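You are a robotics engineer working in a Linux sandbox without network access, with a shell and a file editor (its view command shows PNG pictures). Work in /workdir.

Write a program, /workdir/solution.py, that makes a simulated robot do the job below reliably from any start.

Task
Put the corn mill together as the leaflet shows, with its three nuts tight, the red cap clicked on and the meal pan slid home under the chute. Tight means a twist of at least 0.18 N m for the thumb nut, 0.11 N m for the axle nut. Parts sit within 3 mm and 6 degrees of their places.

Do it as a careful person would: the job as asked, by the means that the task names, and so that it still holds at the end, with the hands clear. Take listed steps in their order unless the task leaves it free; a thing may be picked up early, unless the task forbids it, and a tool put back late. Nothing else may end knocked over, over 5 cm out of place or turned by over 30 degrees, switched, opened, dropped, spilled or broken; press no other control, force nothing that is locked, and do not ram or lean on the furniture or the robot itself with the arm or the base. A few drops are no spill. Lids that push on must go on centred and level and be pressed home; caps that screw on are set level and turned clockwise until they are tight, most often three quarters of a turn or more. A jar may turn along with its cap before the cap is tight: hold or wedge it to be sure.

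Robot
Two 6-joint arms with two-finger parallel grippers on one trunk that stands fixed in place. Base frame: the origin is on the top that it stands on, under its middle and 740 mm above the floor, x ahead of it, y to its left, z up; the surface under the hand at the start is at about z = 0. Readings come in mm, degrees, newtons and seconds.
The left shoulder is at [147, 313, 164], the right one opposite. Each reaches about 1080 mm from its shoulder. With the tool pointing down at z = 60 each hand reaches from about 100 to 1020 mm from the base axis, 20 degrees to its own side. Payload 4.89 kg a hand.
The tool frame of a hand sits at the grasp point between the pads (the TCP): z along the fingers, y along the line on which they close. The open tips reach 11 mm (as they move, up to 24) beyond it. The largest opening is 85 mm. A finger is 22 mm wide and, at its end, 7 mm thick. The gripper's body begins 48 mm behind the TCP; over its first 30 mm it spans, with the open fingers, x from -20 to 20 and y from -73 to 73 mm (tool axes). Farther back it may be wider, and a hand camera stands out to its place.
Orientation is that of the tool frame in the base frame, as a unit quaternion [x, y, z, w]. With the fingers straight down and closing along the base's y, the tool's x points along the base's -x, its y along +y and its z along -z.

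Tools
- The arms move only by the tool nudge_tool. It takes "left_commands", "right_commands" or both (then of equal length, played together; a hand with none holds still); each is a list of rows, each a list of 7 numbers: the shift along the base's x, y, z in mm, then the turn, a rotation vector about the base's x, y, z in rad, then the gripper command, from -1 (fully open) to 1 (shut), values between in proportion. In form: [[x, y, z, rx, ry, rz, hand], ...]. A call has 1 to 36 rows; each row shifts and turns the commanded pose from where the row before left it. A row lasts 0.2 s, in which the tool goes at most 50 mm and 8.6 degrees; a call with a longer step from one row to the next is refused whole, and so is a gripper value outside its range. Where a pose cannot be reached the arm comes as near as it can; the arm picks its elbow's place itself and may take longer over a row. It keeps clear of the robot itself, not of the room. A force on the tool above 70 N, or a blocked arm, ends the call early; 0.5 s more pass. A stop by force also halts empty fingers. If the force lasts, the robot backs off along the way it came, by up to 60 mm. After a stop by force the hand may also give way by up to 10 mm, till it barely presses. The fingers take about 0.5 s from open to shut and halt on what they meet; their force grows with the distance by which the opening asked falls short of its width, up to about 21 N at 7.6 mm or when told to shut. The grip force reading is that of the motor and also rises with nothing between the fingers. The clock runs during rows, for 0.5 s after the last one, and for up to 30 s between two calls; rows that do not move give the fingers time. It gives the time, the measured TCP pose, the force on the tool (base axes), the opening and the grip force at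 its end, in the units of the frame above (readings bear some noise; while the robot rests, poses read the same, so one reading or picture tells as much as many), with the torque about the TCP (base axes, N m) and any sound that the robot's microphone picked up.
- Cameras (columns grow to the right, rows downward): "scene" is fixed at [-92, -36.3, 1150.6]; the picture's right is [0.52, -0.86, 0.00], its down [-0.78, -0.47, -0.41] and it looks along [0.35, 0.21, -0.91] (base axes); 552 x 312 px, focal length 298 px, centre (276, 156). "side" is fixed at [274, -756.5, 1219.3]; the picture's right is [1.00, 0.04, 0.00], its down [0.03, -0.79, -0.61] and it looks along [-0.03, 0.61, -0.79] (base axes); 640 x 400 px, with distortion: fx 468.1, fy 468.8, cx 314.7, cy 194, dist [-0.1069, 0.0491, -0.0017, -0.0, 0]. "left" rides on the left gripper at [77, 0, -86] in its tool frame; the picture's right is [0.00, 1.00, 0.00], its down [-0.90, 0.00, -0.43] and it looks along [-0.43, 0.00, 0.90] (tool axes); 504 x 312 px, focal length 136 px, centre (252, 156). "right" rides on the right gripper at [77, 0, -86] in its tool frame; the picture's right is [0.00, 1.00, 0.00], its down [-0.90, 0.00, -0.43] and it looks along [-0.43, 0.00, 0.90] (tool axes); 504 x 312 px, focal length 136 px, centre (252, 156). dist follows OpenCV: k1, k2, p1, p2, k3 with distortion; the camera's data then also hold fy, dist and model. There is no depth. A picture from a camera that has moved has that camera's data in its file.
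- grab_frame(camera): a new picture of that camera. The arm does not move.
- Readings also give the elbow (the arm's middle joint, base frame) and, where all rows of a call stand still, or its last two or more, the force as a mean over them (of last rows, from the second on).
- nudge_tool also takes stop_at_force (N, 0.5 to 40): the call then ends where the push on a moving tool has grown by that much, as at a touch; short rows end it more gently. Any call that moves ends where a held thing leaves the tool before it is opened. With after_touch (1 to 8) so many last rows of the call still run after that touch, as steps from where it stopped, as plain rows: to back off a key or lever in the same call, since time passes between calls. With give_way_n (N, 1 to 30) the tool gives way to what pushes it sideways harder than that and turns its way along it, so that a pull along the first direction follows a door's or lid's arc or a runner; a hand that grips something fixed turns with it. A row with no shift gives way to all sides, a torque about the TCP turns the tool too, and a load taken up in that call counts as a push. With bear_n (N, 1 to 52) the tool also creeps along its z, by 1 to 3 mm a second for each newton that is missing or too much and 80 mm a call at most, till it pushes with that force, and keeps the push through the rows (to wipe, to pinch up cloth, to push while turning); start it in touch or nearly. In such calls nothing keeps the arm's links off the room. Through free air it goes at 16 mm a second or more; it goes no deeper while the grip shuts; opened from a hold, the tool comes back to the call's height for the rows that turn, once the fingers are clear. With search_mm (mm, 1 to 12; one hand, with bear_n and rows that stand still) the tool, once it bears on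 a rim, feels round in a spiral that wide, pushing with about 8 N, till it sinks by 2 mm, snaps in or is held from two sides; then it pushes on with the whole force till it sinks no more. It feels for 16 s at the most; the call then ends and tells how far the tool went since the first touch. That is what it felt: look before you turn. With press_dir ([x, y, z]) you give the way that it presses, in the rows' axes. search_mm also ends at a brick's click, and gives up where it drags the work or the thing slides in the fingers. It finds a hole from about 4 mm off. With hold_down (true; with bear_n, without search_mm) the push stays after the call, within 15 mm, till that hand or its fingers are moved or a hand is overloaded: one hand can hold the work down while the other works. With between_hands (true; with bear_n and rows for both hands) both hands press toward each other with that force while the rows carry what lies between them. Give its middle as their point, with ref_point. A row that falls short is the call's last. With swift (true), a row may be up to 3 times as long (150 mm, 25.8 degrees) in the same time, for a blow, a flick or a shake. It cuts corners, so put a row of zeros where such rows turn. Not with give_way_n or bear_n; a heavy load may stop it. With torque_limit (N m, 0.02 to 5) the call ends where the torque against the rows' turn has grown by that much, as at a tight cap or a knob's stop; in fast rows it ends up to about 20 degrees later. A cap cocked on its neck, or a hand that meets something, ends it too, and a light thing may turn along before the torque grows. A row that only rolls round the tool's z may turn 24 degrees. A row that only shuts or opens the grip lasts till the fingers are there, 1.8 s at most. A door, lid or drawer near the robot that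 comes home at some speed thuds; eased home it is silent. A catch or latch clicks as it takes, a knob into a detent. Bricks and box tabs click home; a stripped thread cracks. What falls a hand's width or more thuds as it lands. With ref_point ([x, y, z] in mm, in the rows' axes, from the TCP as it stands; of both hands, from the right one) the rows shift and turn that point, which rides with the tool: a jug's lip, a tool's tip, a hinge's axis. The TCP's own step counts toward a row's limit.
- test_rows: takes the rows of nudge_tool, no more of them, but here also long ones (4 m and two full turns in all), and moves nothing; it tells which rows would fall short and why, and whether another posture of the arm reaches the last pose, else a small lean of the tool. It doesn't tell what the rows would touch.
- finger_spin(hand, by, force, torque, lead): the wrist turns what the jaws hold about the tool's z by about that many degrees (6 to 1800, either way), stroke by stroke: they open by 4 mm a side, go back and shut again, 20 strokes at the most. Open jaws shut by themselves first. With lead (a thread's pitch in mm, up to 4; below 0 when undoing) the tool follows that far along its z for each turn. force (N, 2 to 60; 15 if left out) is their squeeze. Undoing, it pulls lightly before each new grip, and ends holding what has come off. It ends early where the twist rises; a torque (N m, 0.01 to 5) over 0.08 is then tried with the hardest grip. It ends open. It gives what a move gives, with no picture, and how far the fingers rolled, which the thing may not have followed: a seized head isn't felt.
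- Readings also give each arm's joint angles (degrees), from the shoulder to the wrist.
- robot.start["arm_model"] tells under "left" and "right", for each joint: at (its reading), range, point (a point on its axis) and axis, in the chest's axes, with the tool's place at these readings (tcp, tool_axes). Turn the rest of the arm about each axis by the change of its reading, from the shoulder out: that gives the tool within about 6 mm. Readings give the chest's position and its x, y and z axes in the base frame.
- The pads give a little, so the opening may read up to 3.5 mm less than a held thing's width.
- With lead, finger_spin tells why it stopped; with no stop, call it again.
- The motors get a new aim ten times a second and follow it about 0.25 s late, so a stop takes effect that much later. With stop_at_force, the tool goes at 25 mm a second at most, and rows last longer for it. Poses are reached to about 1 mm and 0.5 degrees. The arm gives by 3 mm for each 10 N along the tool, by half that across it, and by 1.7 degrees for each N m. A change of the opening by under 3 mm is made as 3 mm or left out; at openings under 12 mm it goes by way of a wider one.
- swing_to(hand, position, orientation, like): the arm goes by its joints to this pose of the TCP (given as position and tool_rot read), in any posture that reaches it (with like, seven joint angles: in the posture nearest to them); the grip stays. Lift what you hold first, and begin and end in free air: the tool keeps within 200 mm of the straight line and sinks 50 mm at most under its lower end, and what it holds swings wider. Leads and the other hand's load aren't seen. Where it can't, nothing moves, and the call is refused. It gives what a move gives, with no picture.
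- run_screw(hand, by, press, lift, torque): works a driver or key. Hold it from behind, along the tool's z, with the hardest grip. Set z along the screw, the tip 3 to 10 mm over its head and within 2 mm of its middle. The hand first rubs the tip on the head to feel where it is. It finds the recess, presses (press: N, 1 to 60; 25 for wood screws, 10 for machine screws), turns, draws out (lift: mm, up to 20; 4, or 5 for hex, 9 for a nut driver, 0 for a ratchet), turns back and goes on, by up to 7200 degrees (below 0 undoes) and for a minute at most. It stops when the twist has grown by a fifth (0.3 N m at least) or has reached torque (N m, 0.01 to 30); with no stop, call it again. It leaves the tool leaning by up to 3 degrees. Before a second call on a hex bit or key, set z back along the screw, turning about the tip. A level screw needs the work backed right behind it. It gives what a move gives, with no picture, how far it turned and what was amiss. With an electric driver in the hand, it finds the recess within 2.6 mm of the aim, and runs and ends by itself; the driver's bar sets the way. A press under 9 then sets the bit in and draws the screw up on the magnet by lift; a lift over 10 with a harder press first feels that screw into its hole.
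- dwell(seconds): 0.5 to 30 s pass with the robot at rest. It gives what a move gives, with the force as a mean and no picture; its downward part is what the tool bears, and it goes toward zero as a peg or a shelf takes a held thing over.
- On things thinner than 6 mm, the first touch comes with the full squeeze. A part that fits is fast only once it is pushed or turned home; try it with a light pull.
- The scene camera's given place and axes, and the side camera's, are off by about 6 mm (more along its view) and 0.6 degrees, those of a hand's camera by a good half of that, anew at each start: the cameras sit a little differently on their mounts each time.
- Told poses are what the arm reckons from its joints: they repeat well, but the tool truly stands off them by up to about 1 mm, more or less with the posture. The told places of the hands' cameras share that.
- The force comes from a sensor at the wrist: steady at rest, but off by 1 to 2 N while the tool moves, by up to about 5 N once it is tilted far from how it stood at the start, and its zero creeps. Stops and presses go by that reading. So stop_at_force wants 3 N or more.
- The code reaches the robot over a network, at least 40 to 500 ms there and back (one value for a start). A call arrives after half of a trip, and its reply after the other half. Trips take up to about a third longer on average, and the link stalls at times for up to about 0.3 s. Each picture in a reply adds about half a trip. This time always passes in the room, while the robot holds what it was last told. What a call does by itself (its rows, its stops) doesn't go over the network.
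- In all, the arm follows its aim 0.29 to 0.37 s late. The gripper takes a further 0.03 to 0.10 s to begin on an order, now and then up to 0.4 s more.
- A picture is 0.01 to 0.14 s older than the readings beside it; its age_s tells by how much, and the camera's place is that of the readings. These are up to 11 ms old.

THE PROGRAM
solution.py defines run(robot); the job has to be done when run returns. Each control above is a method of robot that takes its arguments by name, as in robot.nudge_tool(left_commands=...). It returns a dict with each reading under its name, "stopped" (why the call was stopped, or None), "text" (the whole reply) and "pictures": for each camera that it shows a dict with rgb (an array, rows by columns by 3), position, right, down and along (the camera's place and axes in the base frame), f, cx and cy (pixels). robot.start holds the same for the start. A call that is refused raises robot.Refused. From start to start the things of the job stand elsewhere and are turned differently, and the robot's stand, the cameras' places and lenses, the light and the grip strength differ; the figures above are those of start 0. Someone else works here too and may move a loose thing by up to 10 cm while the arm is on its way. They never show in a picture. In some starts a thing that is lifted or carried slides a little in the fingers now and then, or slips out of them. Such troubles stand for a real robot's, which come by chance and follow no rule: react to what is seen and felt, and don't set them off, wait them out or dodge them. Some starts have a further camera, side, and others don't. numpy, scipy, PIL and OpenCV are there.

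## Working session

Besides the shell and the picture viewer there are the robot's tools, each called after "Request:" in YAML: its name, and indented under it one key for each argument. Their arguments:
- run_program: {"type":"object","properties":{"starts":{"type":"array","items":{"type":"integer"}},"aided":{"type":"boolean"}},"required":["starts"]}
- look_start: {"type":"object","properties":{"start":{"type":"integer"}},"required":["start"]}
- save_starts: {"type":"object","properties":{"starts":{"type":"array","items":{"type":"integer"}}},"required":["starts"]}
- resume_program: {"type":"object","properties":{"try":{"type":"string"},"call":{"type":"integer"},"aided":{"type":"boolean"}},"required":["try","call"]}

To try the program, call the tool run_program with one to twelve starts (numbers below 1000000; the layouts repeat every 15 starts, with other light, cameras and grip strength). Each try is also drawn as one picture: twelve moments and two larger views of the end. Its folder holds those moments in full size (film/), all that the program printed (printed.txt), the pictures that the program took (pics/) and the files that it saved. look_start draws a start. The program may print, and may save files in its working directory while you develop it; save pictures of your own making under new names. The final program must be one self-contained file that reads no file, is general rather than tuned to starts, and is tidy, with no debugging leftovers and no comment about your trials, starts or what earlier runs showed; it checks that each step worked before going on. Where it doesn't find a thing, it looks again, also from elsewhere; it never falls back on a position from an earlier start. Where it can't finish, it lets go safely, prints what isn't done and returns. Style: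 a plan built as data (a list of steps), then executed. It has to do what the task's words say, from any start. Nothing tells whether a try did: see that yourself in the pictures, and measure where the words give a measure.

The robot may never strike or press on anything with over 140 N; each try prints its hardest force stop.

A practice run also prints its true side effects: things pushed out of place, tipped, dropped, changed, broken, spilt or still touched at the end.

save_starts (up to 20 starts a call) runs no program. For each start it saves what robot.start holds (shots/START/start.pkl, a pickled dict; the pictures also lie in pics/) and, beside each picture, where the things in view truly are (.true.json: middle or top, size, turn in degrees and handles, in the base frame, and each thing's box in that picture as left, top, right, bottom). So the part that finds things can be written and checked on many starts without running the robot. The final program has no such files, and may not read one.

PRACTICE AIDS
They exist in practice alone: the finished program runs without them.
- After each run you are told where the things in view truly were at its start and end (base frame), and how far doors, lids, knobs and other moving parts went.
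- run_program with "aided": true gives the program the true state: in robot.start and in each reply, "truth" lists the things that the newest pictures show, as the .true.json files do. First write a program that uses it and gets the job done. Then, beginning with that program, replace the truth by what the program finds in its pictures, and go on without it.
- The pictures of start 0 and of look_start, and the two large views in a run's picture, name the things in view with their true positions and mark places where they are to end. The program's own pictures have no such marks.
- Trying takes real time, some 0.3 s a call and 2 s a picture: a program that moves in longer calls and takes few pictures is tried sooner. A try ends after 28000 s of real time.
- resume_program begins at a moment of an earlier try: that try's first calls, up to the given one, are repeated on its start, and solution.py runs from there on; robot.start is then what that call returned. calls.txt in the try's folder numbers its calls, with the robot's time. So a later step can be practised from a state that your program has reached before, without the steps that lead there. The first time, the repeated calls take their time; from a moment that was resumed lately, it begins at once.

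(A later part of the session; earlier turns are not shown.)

```bash
cd /workdir; ls; ls runs | tail -20; wc -l src/*
```

```text
a.txt
b.txt
ba0.py
build.py
cal018.pkl
dev
devlib.py
efit.py
kin.py
lay.py
m0.txt
m1.txt
millfit.pkl
millfit.py
mills.pkl
mk.py
mk2.sh
mock.py
partfit.py
pics
runs
selfan.py
selffit.py
shots
solution.py
src
src_ctx3
start0
t1.py
t2.py
t3.py
t4.py
t5.py
t6.py
t7.py
t8.py
t_kin.py
tools.py
v
vt.py
018_start27
018_start30
018_start31
018_start32
019_start35
019_start38
019_start40
019_start44
020_start40
021_start35
022_start45
022_start46
022_start47
022_start48
022_start49
022_start51
022_start52
022_start54
022_start57
022_start58
  125 src/10_geometry.py
  136 src/20_parts.py
  241 src/30_arm.py
   94 src/32_grasp.py
  252 src/35_vision.py
   84 src/40_robot.py
  221 src/50_cell.py
  216 src/60_carry.py
  239 src/70_fit.py
   83 src/80_plan.py
 1691 total
```

```bash
cd /workdir; cat src/10_geometry.py src/20_parts.py src/30_arm.py src/32_grasp.py
```

```text
"""Puts the corn mill together in the order of its leaflet.

The hand cameras are calibrated on the mill's fixed body. Every part is then looked for,
measured from close by, gripped, measured again in the fingers and fitted by feel, and each
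step is checked before the next begins. Lengths are in mm, angles in degrees, poses are
4 x 4 matrices in the robot's base frame.
"""
import itertools
from dataclasses import dataclass, field, replace

import cv2
import numpy as np
from scipy.spatial.transform import Rotation


class Setback(Exception):
    """A step went wrong in a way that another attempt may put right."""


class Stuck(Exception):
    """The job cannot go on."""


# ---------------------------------------------------------------- geometry

UP = np.array([0.0, 0.0, 1.0])


def pose(at=(0, 0, 0), yaw=0.0, pitch=0.0):
    """The frame at a point, turned about z and then about its own y."""
    (cy, cp), (sy, sp) = np.cos(np.radians([yaw, pitch])), np.sin(np.radians([yaw, pitch]))
    return np.array([[cy * cp, -sy, cy * sp, at[0]], [sy * cp, cy, sy * sp, at[1]],
                     [-sp, 0, cp, at[2]], [0, 0, 0, 1.0]])


def small_pose(six):
    """The frame given by a shift and a rotation vector in degrees."""
    frame = pose(six[:3])
    frame[:3, :3] = cv2.Rodrigues(np.radians(np.array(six[3:6], float)))[0]
    return frame


def inverse(frame):
    return np.linalg.inv(frame)


def carry(frame, points):
    return np.asarray(points, float) @ frame[:3, :3].T + frame[:3, 3]


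def shifted(frame, by):
    return pose(by) @ frame


def raised(frame, by):
    return shifted(frame, (0, 0, by))


def yaw_of(frame):
    return np.degrees(np.arctan2(-frame[0, 1], frame[1, 1]))


def lean_of(frame):
    """The angle between the frame's z and straight up."""
    return np.degrees(np.arccos(np.clip(frame[2, 2], -1, 1)))


def wrap(angle, period=360.0):
    return (angle + period / 2) % period - period / 2


def length(vectors):
    return np.sqrt((np.asarray(vectors) ** 2).sum(-1))


def unit(vectors):
    return vectors / np.maximum(length(vectors), 1e-9)[..., None]


def gap(a, b):
    """The level distance between two frames."""
    return float(length(a[:2, 3] - b[:2, 3]))


def turn_between(a, b):
    """The rotation vector (rad, base axes) that takes frame a to frame b."""
    return Rotation.from_matrix(b[:3, :3] @ a[:3, :3].T).as_rotvec()


def line(a, b, step, turn=8.0):
    """Evenly spaced poses after a, up to and including b."""
    shift, spin = b[:3, 3] - a[:3, 3], turn_between(a, b)
    count = int(np.ceil(max(length(shift) / step, np.degrees(length(spin)) / turn, 1)))
    share = np.arange(1, count + 1)[:, None] / count
    frames = np.tile(np.eye(4), (count, 1, 1))
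    frames[:, :3, :3] = Rotation.from_rotvec(share * spin).as_matrix() @ a[:3, :3]
    frames[:, :3, 3] = a[:3, 3] + share * shift
    return frames


def drum(radius, z0, z1, at=(0, 0), top=None, wall=np.inf):
    """An upright cylinder, cone or tube, in the form that depth_off takes."""
    return (*at, 0, 0, radius, radius if top is None else top, z0, z1, wall)


def block(x0, x1, y0, y1, z0, z1):
    """An upright box, in the form that depth_off takes."""
    return ((x0 + x1) / 2, (y0 + y1) / 2, abs(x1 - x0) / 2, abs(y1 - y0) / 2, 0, 0, z0, z1, np.inf)


def depth_off(solids, points):
    """The signed distance of points from the nearest of the solids."""
    x, y, half_x, half_y, r0, r1, z0, z1, wall = np.array(solids, float).T
    px, py, pz = (points[..., k, None] for k in range(3))
    dx, dy = abs(px - x) - half_x, abs(py - y) - half_y
    radius = r0 + (r1 - r0) * np.clip((pz - z0) / (z1 - z0), 0, 1)
    side = np.hypot(np.maximum(dx, 0), np.maximum(dy, 0)) + np.minimum(np.maximum(dx, dy), 0) - radius
    side, end = np.maximum(side, -side - wall), np.maximum(z0 - pz, pz - z1)
    return (np.hypot(np.maximum(side, 0), np.maximum(end, 0)) + np.minimum(np.maximum(side, end), 0)).min(-1)


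def off_segment(points, a, b):
    along = b - a
    share = np.clip(((points - a) * along).sum(-1) / (along * along).sum(-1), 0, 1)
    return length(points - a - share[..., None] * along)


# ---------------------------------------------------------------- how things look

# Weights on red, green and blue (with the wood at 1, 1, 1) under which a colour stands out by about 1.
TINTS = np.array([[-2.2, 3.05, -0.85], [1.85, -2.6, 0.75], [0, 1.8, -1.8], [0, -2.4, 2.4],
                  [-0.65, -0.65, -0.65], [0.65, 0.65, 0.65]], np.float32)
GREEN, RED, YELLOW, PALE, DARK, LIGHT = range(6)
FAR_SIDE, ALL_ROUND, NEAR_SIDE = -1, 0, 1


def edge_rows(points, normals, z, tint, shows):
    """Level edge points as rows (x, y, z, normal x, normal y, tint, side on which the edge shows)."""
    ones = np.ones((len(points), 1))
    return np.hstack([points, z * ones, normals * ones, tint * ones, shows * ones])


def circle(radius, z, tint, shows=FAR_SIDE, at=(0, 0), arc=(0, 360)):
    """A round edge; a negative radius makes it the rim of a hole."""
    count = int(np.clip(abs(radius) * np.radians(arc[1] - arc[0]) / 2.5, 16, 60))
    angles = np.radians(np.linspace(*arc, 2 * count + 1)[1::2])
    normals = np.stack([np.cos(angles), np.sin(angles)], -1)
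    return edge_rows(at + abs(radius) * normals, np.sign(radius) * normals, z, tint, shows)


def sides(corners, z, tint, shows=FAR_SIDE, trim=2.0):
    """The straight edges between corners, with the face on their left."""
    rows = []
    for a, b in zip(np.array(corners, float), np.array(corners[1:], float)):
        along, count = unit(b - a), int(np.clip(length(b - a) / 3, 7, 40))
        rows.append(edge_rows(np.linspace(a + trim * along, b - trim * along, count), (along[1], -along[0]), z, tint, shows))
    return np.vstack(rows)


def oblong(x0, x1, y0, y1):
    return [(x0, y0), (x1, y0), (x1, y1), (x0, y1), (x0, y0)]


def round_hole(radius, z, at=(0, 0)):
    return circle(-radius, z, LIGHT, ALL_ROUND, at)


def square_hole(z, half=8.0):
    return sides(oblong(-half, half, -half, half)[::-1], z, LIGHT, ALL_ROUND)


def ears(start, z, tint):
    return np.vstack([sides(way * np.array([(start, -14), (102, -14), (102, 14), (start, 14)]), z, tint) for way in (1, -1)])


# ---------------------------------------------------------------- the mill and its parts

@dataclass
class Hold:
    """How a part is gripped: its width there, the height of the finger tips, and the choices of (x, yaw) on it."""
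    width: float
    low: float
    spots: tuple = tuple((0, yaw) for yaw in range(0, 360, 15))


@dataclass(eq=False)
class Kind:
    """A sort of thing. Its origin lies at its foot; it looks the same every period degrees, 0 if it is round."""
    name: str
    period: float
    hold: Hold
    solids: list
    edges: list
    count: int = 1

    def __post_init__(self):
        self.edges = np.vstack(self.edges)
        x, y, half_x, half_y, r0, r1, _, z1, _ = np.array(self.solids, float).T
        self.height = z1.max()
        self.radius = (np.hypot(abs(x) + half_x, abs(y) + half_y) + np.maximum(r0, r1)).max()
        self.extent = np.hypot(self.radius, self.height)
        grid = np.mgrid[-108:109:12, -48:49:12, 4:self.height:8].reshape(3, -1).T
        inside = grid[depth_off([(*solid[:-1], np.inf) for solid in self.solids], grid) < 1]
        self.balls = np.c_[inside, np.full(len(inside), 7.0)]


@dataclass(eq=False)
class Thing:
    """Something seen: how well it matched, and how far it may lie from where it was seen."""
    kind: Kind
    pose: np.ndarray
    match: float = 1.0
    doubt: float = 1.0


STUD_SPAN = 88.0
MILL = Kind("mill", 360, None,
            [block(-112, 55, -75, 75, 0, 10), drum(30, 10, 50), drum(46.5, 50, 63), drum(46.5, 63, 81, wall=7),
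             block(-69, -40, -14, 14, 50, 69), drum(4, 63, 186), *(block(-14, 14, way * 42, way * 102, 64, 80) for way in (1, -1)),
             *(drum(3, 80, 116, (0, way * STUD_SPAN)) for way in (1, -1))],
            [sides(oblong(-111.5, 54.5, -74.5, 74.5), 10, GREEN, trim=4),
             *(sides(way * np.array([(13.5, 50), (13.5, 101.3), (-13.5, 101.3), (-13.5, 50)]), 80, GREEN) for way in (1, -1)),
             circle(46.5, 81, GREEN, arc=(-65, 65)), circle(-39.7, 81, LIGHT, ALL_ROUND)])
LEAFLET = Kind("leaflet", 360, None,
               [block(15 * step, 193 - 6 * step, -211, 211, 29.5 * step, 29.5 * (step + 1)) for step in range(9)],
               [sides([(14, 210), (0, 210), (0, -210), (14, -210)], 0, PALE, ALL_ROUND)])
PAN = Kind("meal pan", 180, Hold(56, 14, ((-18, 0), (18, 180), (-12, 0), (12, 180), (0, 0), (0, 180))), [block(-33, 33, -28, 28, 0, 32)],
           [sides(oblong(-33, 33, -28, 28), 32, PALE, ALL_ROUND, trim=9)])
THRUST_RING = Kind("thrust ring", 0, Hold(28, 1.5), [drum(14, 0, 8)],
                   [circle(13.9, 7.5, YELLOW), round_hole(4.3, 8.3), circle(13.4, 0.7, YELLOW, NEAR_SIDE)])
SLEEVE = Kind("square drive sleeve", 90, Hold(16, 75, ((0, 0), (0, 90), (0, 180), (0, 270))),
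              [drum(15, 0, 3), block(-8, 8, -8, 8, 0, 100)],
              [sides(oblong(-8, 8, -8, 8), 100, PALE, ALL_ROUND), round_hole(4.3, 100), circle(15.1, 3, PALE)])
CONE = Kind("cone burr", 90, Hold(52, 1.5), [drum(26, 0, 24, top=17)],
            [circle(25.5, 1.5, DARK, ALL_ROUND), square_hole(24)])
WORM = Kind("feed worm", 90, Hold(35, 22), [drum(17.5, 0, 38)], [circle(18.1, 36.8, PALE), square_hole(38)])
BURR_RING = Kind("burr ring", 180, Hold(28, 1.5, ((-62, 0), (62, 180))),
                 [drum(47, 0, 12), block(-102, 102, -14, 14, 0, 12)],
                 [circle(47, 12, PALE, arc=(22, 158)), circle(47, 12, PALE, arc=(202, 338)), ears(48, 12, PALE),
                  circle(-23, 12, PALE, ALL_ROUND), *(round_hole(3.7, 12, (way * STUD_SPAN, 0)) for way in (1, -1))])
HOPPER = Kind("corn hopper", 180, Hold(28, 0.8, ((-78, 0), (78, 180))),
              [drum(30, 0, 25, top=39), drum(39, 25, 55, top=50, wall=4), block(-102, 102, -14, 14, 0, 5)],
              [circle(49.7, 55, RED), ears(55, 5, RED),
               *(sides([(way * 102, -way * 14), (way * 102, way * 14)], 0.5, RED, NEAR_SIDE) for way in (1, -1))])
SPACER = Kind("stud spacer", 0, Hold(20, 1.5), [drum(10, 0, 8)],
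              [circle(10, 7.5, DARK), round_hole(3.6, 8), circle(9.8, 0.7, DARK, NEAR_SIDE)], count=2)
THUMB_NUT = Kind("thumb nut", 0, Hold(28, 5), [drum(14, 0, 15)],
                 [circle(13.6, 14.3, YELLOW), round_hole(2.9, 15.2), circle(12.9, 6, YELLOW, NEAR_SIDE)], count=2)
COLLAR = Kind("spacing collar", 90, Hold(32, 5), [drum(16, 0, 16)], [circle(16, 16, PALE), square_hole(16)])
PIN_SPAN = 100.0
CRANK = Kind("mill crank", 360, Hold(34, 6, ((0, 0), (0, 180))),
             [drum(17, 0, 20), drum(19, 0, 21, (-60, 0)), block(-60, 100, -8, 8, 0, 9), drum(12.5, 0, 9, (PIN_SPAN, 0)),
              drum(4.5, 9, 58.5, (PIN_SPAN, 0))],
             [circle(16.7, 20, GREEN, arc=(35, 145)), circle(16.7, 20, GREEN, arc=(215, 325)), square_hole(20),
              circle(18.5, 20.5, GREEN, at=(-60, 0), arc=(35, 325)), circle(12.5, 9, GREEN, at=(PIN_SPAN, 0), arc=(-130, 130)),
              sides([(22, -8), (88, -8)], 9, GREEN), sides([(88, 8), (22, 8)], 9, GREEN)])
AXLE_NUT = Kind("axle nut", 0, Hold(34, 5), [drum(17, 0, 20)], [circle(16.1, 19.4, DARK), circle(16.4, 1, DARK, NEAR_SIDE)])
GRIP = Kind("crank grip", 0, Hold(27, 20), [drum(13.5, 0, 40)], [round_hole(4.1, 40)])
CAP = Kind("grip cap", 0, Hold(18, 3), [drum(9, 0, 11), drum(7, 11, 14)], [circle(9, 11, RED), circle(8.5, 0.5, RED, NEAR_SIDE)])
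PARTS = [HOPPER, BURR_RING, CRANK, PAN, CONE, WORM, COLLAR, SLEEVE, AXLE_NUT, THUMB_NUT, THRUST_RING, SPACER, CAP, GRIP]
LOOKALIKE = {THRUST_RING: THUMB_NUT, THUMB_NUT: THRUST_RING, WORM: COLLAR, COLLAR: WORM}


# ---------------------------------------------------------------- the robot's shape

SIDES = {"left": 1, "right": -1}
OTHER = {"left": "right", "right": "left"}
JOINT_LOW = np.array([-165, -90, 8, -60, 12, -170])
JOINT_HIGH = np.array([165, 105, 160, 268, 165, 170])
UPPER_ARM, FOREARM, ARM_OFFSET, WRIST_LINK, TOOL_LENGTH = 425, 392, 134, 100, 242
FULL_OPENING, PAD_HALF_WIDTH = 85.0, 11.0
CAMERA_AT = np.array([77.0, 0, -86])
STAND = [drum(55, 0, 45), block(-115, 55, -22, 22, 45, 105)]
POLE = np.array([-15.0, 0, 100]), np.array([-220.0, 0, 800])
LINK_MARGIN, HAND_MARGIN, STAND_MARGIN = 28.0, 20.0, 10.0


def tip_reach(opening):
    """How far the finger tips lie beyond the TCP."""
    return np.sqrt(57.5 ** 2 - (opening / 2 - 5.5) ** 2) - 33


def hand_balls(opening):
    """The gripper as balls (x, y, z, radius) in the tool frame; the pads come first."""
    tip, half = tip_reach(opening), opening / 2
    signs = list(itertools.product((1, -1), repeat=2))
    balls = [(5 * i, j * (half + 6.3), tip - z, 6.3) for i, j in signs for z in (6.3, 15, 24, 33)]
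    links = (((half + 21, tip - 48), (55 + 0.06 * opening, -62 - 0.22 * opening), 10, 9.5),
             ((half + 8, tip - 44), (14, -78), 11, 8))
    for start, end, x, radius in links:
        balls += [(i * x, j * y, z, radius) for i, j in signs for y, z in np.linspace(start, end, 4)]
    balls += [(0, y, z, 19) for y, z in ((-10, -65), (10, -65), (-22, -82), (22, -82), (-45, -82), (45, -82))]
    balls += [(24 * np.cos(a), 24 * np.sin(a), -105, 15) for a in np.arange(8) * np.pi / 4]
    balls += [(-40, j * 8, -96 + i * 8, 14) for i, j in signs]
    balls += [(82 + i * 9, j * 9, -95 - i * 4, 15) for i, j in signs]
    return np.array(balls + [(52, 0, -110, 10), (0, 0, -135, 39)], float)


PAD_BALLS = 16


def skeleton(side, joints):
    """The points and axes of an arm for rows of joint angles, and its tool poses."""
    j1, j2, j3, j4, j5, j6 = np.radians(np.atleast_2d(joints)).T[..., None]
    sign, zero = SIDES[side], np.zeros_like(j1)
    ahead = np.hstack([np.cos(j1), -sign * np.sin(j1), zero])
    inward = np.hstack([-np.sin(j1), -sign * np.cos(j1), zero])

    def leaning(angle):
        return np.sin(angle) * ahead + np.cos(angle) * UP

    base = np.array([60.0, 420 * sign, 164]) + zero
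    elbow = base + 7 * inward + UPPER_ARM * leaning(j2)
    wrist1 = elbow + FOREARM * leaning(j2 + j3)
    wrist2 = wrist1 + (ARM_OFFSET - 7) * inward
    link = leaning(j2 + j3 - j4 + np.pi / 2)
    wrist3 = wrist2 + WRIST_LINK * link
    z = np.cos(j5) * inward + np.sin(j5) * leaning(j2 + j3 - j4 + np.pi)
    x = -np.cos(j6) * link + sign * np.sin(j6) * np.cross(z, link)
    tool = np.tile(np.eye(4), (len(z), 1, 1))
    tool[:, :3] = np.stack([x, np.cross(z, x), z, wrist3 + TOOL_LENGTH * z], -1)
    return dict(base=base, inward=inward, upper=leaning(j2), elbow=elbow, wrist1=wrist1,
                wrist2=wrist2, wrist3=wrist3, link=link, z=z, tool=tool)


def joints_for(side, tools):
    """The elbow-up joint angles for tool poses; NaN where there are none in range."""
    tools = np.asarray(tools).reshape(-1, 4, 4)
    sign, x, z = SIDES[side], tools[:, :3, 0], tools[:, :3, 2]
    wrist = tools[:, :3, 3] - TOOL_LENGTH * z - [60, 420 * sign, 164]
    with np.errstate(invalid="ignore"):
        heading = np.arctan2(wrist[:, 1], wrist[:, 0]) + sign * np.arcsin(ARM_OFFSET / length(wrist[:, :2]))
        ahead = np.stack([np.cos(heading), np.sin(heading), 0 * heading], -1)
        inward = sign * np.cross(ahead, UP)
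        link = unit(sign * np.cross(inward, z))
        wrist = wrist - WRIST_LINK * link
        out, up = (wrist * ahead).sum(1), wrist[:, 2]
        j3 = np.arccos((out ** 2 + up ** 2 - UPPER_ARM ** 2 - FOREARM ** 2) / (2 * UPPER_ARM * FOREARM))
        j2 = np.arctan2(out, up) - np.arctan2(FOREARM * np.sin(j3), UPPER_ARM + FOREARM * np.cos(j3))
        j4 = j2 + j3 + np.pi / 2 - np.arctan2((link * ahead).sum(1), link[:, 2])
        j5 = np.arccos((z * inward).sum(1))
        j6 = np.arctan2(sign * (np.cross(z, link) * x).sum(1), -(link * x).sum(1))
        joints = np.degrees(np.stack([-sign * heading, j2, j3, j4, j5, j6], -1))
        joints[~((joints > JOINT_LOW) & (joints < JOINT_HIGH)).all(1)] = np.nan
    return joints


def limbs(bones):
    """An arm's links as capsules (start, end, radius): those at its shoulder, then the outer ones."""
    base, inward, elbow = bones["base"], bones["inward"], bones["elbow"]
    shoulder, w1, w2, w3 = base + 138 * inward, bones["wrist1"], bones["wrist2"], bones["wrist3"]
    inner = [(base - 164 * UP, base + 10 * UP, 60), (base - 190 * UP, base - 150 * UP, 76),
             (base, base + 150 * inward, 60), (shoulder, shoulder + 60 * bones["upper"], 58),
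             (shoulder, shoulder + UPPER_ARM * bones["upper"], 50)]
    outer = [(elbow + 15 * inward, elbow + 140 * inward, 57), (elbow, w1, 40), (w1 - 15 * inward, w2, 40),
             (w2 - 20 * bones["link"], w3, 40), (w3 - 20 * bones["z"], w3 + 97 * bones["z"], 40)]
    return inner, outer


def balls_along(capsules):
    """Capsules as rows of balls, one row for each posture."""
    rows = []
    for a, b, radius in capsules:
        count = int(length(b - a).max() / (0.8 * radius)) + 2
        centres = np.linspace(a, b, count, axis=1)
        rows.append(np.concatenate([centres, np.full_like(centres[..., :1], radius)], -1))
    return np.concatenate(rows, 1)


def balls_at(tools, balls):
    """Balls given in the tool frame, for each tool pose."""
    centres = np.einsum("nij,kj->nki", tools[:, :3, :3], balls[:, :3]) + tools[:, None, :3, 3]
    return np.concatenate([centres, np.broadcast_to(balls[:, 3:], centres[..., :1].shape)], -1)


def whole_arm(side, joints):
    """One posture of an arm with its hand, as capsules."""
    bones = skeleton(side, joints)
    hand = [((0, -40, -60), (0, 40, -60), 40), ((0, -45, -10), (0, 45, -10), 30), ((-30, 0, -100), (80, 0, -95), 28)]
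    hand = [(carry(bones["tool"][0], a), carry(bones["tool"][0], b), radius) for a, b, radius in hand]
    inner, outer = limbs(bones)
    return [(a[0], b[0], radius) for a, b, radius in inner + outer] + hand


# ---------------------------------------------------------------- keeping clear

ROOM = np.array([[-420, -860], [790, 860]])
JOINT_COST = np.array([1, 1, 1, 0.5, 0.5, 0.3])
TRAVEL_HEIGHT = 150.0


@dataclass
class Space:
    """What one arm has to keep clear of: the table, the things on it and the robot itself."""
    side: str
    things: list
    other_joints: np.ndarray

    def clearance(self, joints, opening, load=None):
        """The room to spare for each posture, negative where it collides; load is balls in the tool frame."""
        spare = np.full(len(joints), -np.inf)
        valid = np.isfinite(joints).all(1)
        if not valid.any():
            return spare
        bones = skeleton(self.side, joints[valid])
        inner, outer = limbs(bones)
        own = hand_balls(opening) if load is None else np.vstack([hand_balls(opening), load])
        hand = balls_at(bones["tool"], own)
        front = np.concatenate([hand, balls_along(outer[2:])], 1)
        shoulder = balls_along(inner[2:])
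        balls = np.concatenate([front, balls_along(outer[:2]), shoulder], 1)
        centres, radii = balls[..., :3], balls[..., 3]
        is_hand = np.arange(balls.shape[1]) < len(own)
        kept = radii + np.where(is_hand, HAND_MARGIN, LINK_MARGIN)
        body = [off_segment(group[..., :3], a[:, None], b[:, None]) - kept[:, :group.shape[1]] - radius
                for group, capsules in ((front, inner), (hand, outer[:2])) for a, b, radius in capsules]
        body += [off_segment(centres, a, b) - kept - radius
                 for a, b, radius in whole_arm(OTHER[self.side], self.other_joints) + [(*POLE, 25)]]
        body.append(depth_off(STAND, centres) - radii - STAND_MARGIN)
        least = np.min([room.min(1) for room in body], 0)
        least = np.where(least < 0, least, 2 * least + 4)
        walls = np.minimum(centres[..., :2] - ROOM[0], ROOM[1] - centres[..., :2]).min(-1) - radii
        least = np.minimum(least, np.minimum(walls.min(1), (centres[..., 2] - radii)[:, PAD_BALLS:].min(1) - 4))
        is_shoulder = np.arange(balls.shape[1]) >= balls.shape[1] - shoulder.shape[1]
        kept = radii + np.where(is_hand | is_shoulder, 0, 8)
        for thing in self.things:
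            local = carry(inverse(thing.pose), centres)
            near = length(local) < thing.kind.extent + radii + 60
            room = np.full(radii.shape, 50.0)
            room[near] = depth_off(thing.kind.solids, local[near]) - kept[near] - thing.doubt
            least = np.minimum(least, np.where(is_shoulder & (room > 0), 50, room).min(1))
        spare[valid] = least
        return spare

    def room_at(self, tools, opening, load=None):
        return self.clearance(joints_for(self.side, tools), opening, load)

    def sweep(self, start, goal):
        """Joint angles from start to goal, in steps that a row can make."""
        tools = skeleton(self.side, np.linspace(start, goal, 25))["tool"]
        shift = length(np.diff(tools[:, :3, 3], axis=0)).max() / 42
        turn = max(np.degrees(length(turn_between(a, b))) for a, b in zip(tools, tools[1:])) / 7.5
        return np.linspace(start, goal, int(24 * max(shift, turn)) + 2)

    def route(self, start, goal, opening, load=None, berth=20.0):
        """Tool poses of a free path between two postures, by way of others if need be; None if there is none."""
        if length(goal - start) < 1:
            return []
        ends = self.clearance(np.array([start, goal]), opening, load)
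        if ends[1] < -3:
            return None
        floor = min(skeleton(self.side, [start, goal])["tool"][:, 2, 3].min(), TRAVEL_HEIGHT) - 5
        known = {}

        def leg(i, j):
            if (i, j) not in known:
                steps = self.sweep(stops[i], stops[j])
                fine = np.linspace(stops[i], stops[j], 2 * len(steps) - 1)
                tools = skeleton(self.side, fine)["tool"]
                away = length(tools[:, None, :3, 3] - end_points)
                wanted = np.minimum(ends - 2 + berth / 130 * away, berth).min(1)
                free = tools[:, 2, 3].min() > floor and (self.clearance(fine, opening, load) > wanted).all()
                known[i, j] = steps[1:] if free else None
            return known[i, j]

        end_tools = skeleton(self.side, [start, goal])["tool"]
        end_points = end_tools[:, :3, 3]
        stops = [start, goal]
        for end, tool in zip((start, goal), end_tools):
            for rise in (40, 100, 180):
                stops += [joints_for(self.side, raised(tool, rise))[0], joints_for(self.side, tool @ pose((0, 0, -rise)))[0]]
            for (out, z), share in itertools.product(((280, 380), (400, 200), (400, 330), (560, 330)), (0, 0.5)):
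                stop = posture(self.side, 0, out, z)
                stop[[0, 5]] = (end + share * (start + goal - 2 * end))[[0, 5]]
                stops.append(stop)
        usable = 2 + np.flatnonzero(self.clearance(np.array(stops[2:]), opening, load) > 5)
        chains = [(0, *via, 1) for count in range(3) for via in itertools.permutations(usable, count)]
        chains.sort(key=lambda chain: sum(length((stops[i] - stops[j]) * JOINT_COST) + 5 for i, j in zip(chain, chain[1:])))
        for chain in chains:
            pairs = list(zip(chain, chain[1:]))
            if all(leg(*pair) is not None for pair in pairs[:1] + pairs[:0:-1]):
                return skeleton(self.side, np.vstack([leg(*pair) for pair in pairs]))["tool"]
        return self.route(start, goal, opening, load, 5.0) if berth > 5 else None


def posture(side, heading, out, z):
    """The joint angles with the tool down, that far out along a heading (positive outward) and that high."""
    sign = SIDES[side]
    joints = joints_for(side, pose((60 + out, (420 - ARM_OFFSET) * sign, z), 0, 180))[0]
    joints[0] = -heading
    return joints


def robot_balls(side, joints, other_joints, opening):
    """What of the robot may stand in one hand camera's picture, as balls."""
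    balls = [[(0, 0, 20, 52), (20, 0, 75, 42), (-40, 0, 75, 42), (-90, 0, 75, 42)]]
    balls.append(balls_along([(POLE[0][None], POLE[1][None], 25)])[0])
    balls.append(balls_along([(a[None], b[None], radius) for a, b, radius in whole_arm(OTHER[side], other_joints)])[0])
    bones, fingers = skeleton(side, joints), hand_balls(opening)
    inner, outer = limbs(bones)
    balls += [balls_along(inner[:1] + inner[2:] + outer[:2])[0], balls_at(bones["tool"], fingers[fingers[:, 2] > -90])[0]]
    return np.vstack(balls)


# ---------------------------------------------------------------- choosing a grasp

FINGER_ROOM = 7.0
TILTS = (0, -10, 10, -20, 20, -30, 30, -40, 40)
PARKS = ((45, 400), (10, 400), (90, 280), (160, 280))


def parked(side, heading=45, out=400):
    return posture(side, heading, out, 380)


def grasps(kind, tilt=0.0):
    """Tool poses in a part's frame, the hand leaning by tilt about the line on which it closes."""
    hold, side, slope = kind.hold, 1 if tilt >= 0 else -1, np.radians(abs(tilt))
    tool = pose(pitch=180 + tilt)
    lowest = carry(tool, (-side * PAD_HALF_WIDTH, 0, tip_reach(hold.width)))
    overhang = min(PAD_HALF_WIDTH * np.cos(slope), min(kind.height / 3, 5) / max(np.tan(slope), 1e-6))
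    tool = shifted(tool, (side * overhang, 0, hold.low) - lowest)
    return np.array([pose((x, 0, 0), yaw) @ tool for x, yaw in hold.spots])


def open_width(kind):
    return kind.hold.width + 2 * FINGER_ROOM


def alike(kind, frame):
    """The poses in which a part looks as it does in this one."""
    return np.array([frame @ pose(yaw=yaw) for yaw in np.arange(0, 360, kind.period or 15)])


def room_along(space, tools, shifts, opening):
    """The least room over the shifts, for an array of tool poses."""
    single, where = np.unique(tools.reshape(-1, 16).round(3) + 0.0, axis=0, return_inverse=True)
    single, room = single.reshape(-1, 4, 4), np.full(len(single), np.inf)
    for by in shifts:
        free = room > 0
        room[free] = np.minimum(room[free], space.room_at(shifted(single[free], by), opening))
    return room[where.ravel()].reshape(tools.shape[:-2])


def rises(top):
    return [(0, 0, z) for z in np.linspace(0, top, int(top / 35) + 2)]


def hover(space, tool, opening):
    """The highest free pose straight over a tool pose, up to the height that clears every loose part."""
    poses = np.array([raised(tool, rise) for rise in np.linspace(0, max(TRAVEL_HEIGHT - tool[2, 3], 70), 8)])
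    return poses[np.flatnonzero(space.room_at(poses, opening) > 0).max(initial=0)]


@dataclass
class Carry:
    """A way to move a part: by which arm, with the other in which posture, by which grasp and to where."""
    thing: Thing
    side: str
    park: np.ndarray
    grasp: np.ndarray
    goal: np.ndarray
    worth: float

    def likeness(self, other):
        """From 0 for another part or arm to 1 for the same grasp."""
        if self.thing.kind is not other.thing.kind or self.side != other.side:
            return 0.0
        return 1.0 if np.degrees(length(turn_between(self.grasp, other.grasp))) < 40 else 0.3


def carries(thing, things, joints, goals, shifts, tilt=0.0, all_round=False):
    """The ways to take a part to one of the goals, which it nears by the shifts.

    With all_round, the hand needs room at every goal that its wrist can turn to.
    """
    kind, choices, found = thing.kind, grasps(thing.kind, tilt), []
    for side, (heading, out) in itertools.product(SIDES, PARKS):
        park = parked(OTHER[side], heading, out)
        space = Space(side, [other for other in things if other is not thing], park)
        at_part = room_along(space, thing.pose @ choices, rises(70), open_width(kind))
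        usable, at_part = choices[at_part > 0], at_part[at_part > 0]
        if not len(usable):
            continue
        at_goal = room_along(space, goals[:, None] @ usable, shifts, open_width(kind))
        if all_round:
            at_goal = np.minimum(at_goal, np.where(np.isfinite(at_goal), at_goal, np.inf).min(0))
        start = joints_for(side, thing.pose @ usable)
        end = joints_for(side, goals[:, None] @ usable).reshape(*at_goal.shape, 6)
        effort = (length((start - joints[side]) * JOINT_COST) + length((end - start) * JOINT_COST)
                  + length((park - joints[OTHER[side]]) * JOINT_COST) + 10 * np.maximum(start[:, 1] - 35, 0))
        worth = np.minimum(at_part, 10) + np.minimum(at_goal, 10) / 2 - effort / 100
        worth = np.where(at_goal > 0, worth, -np.inf)
        found += [Carry(thing, side, park, grasp, goals[column.argmax()], column.max())
                  for grasp, column in zip(usable, worth.T) if column.max() > -np.inf]
    return found
```

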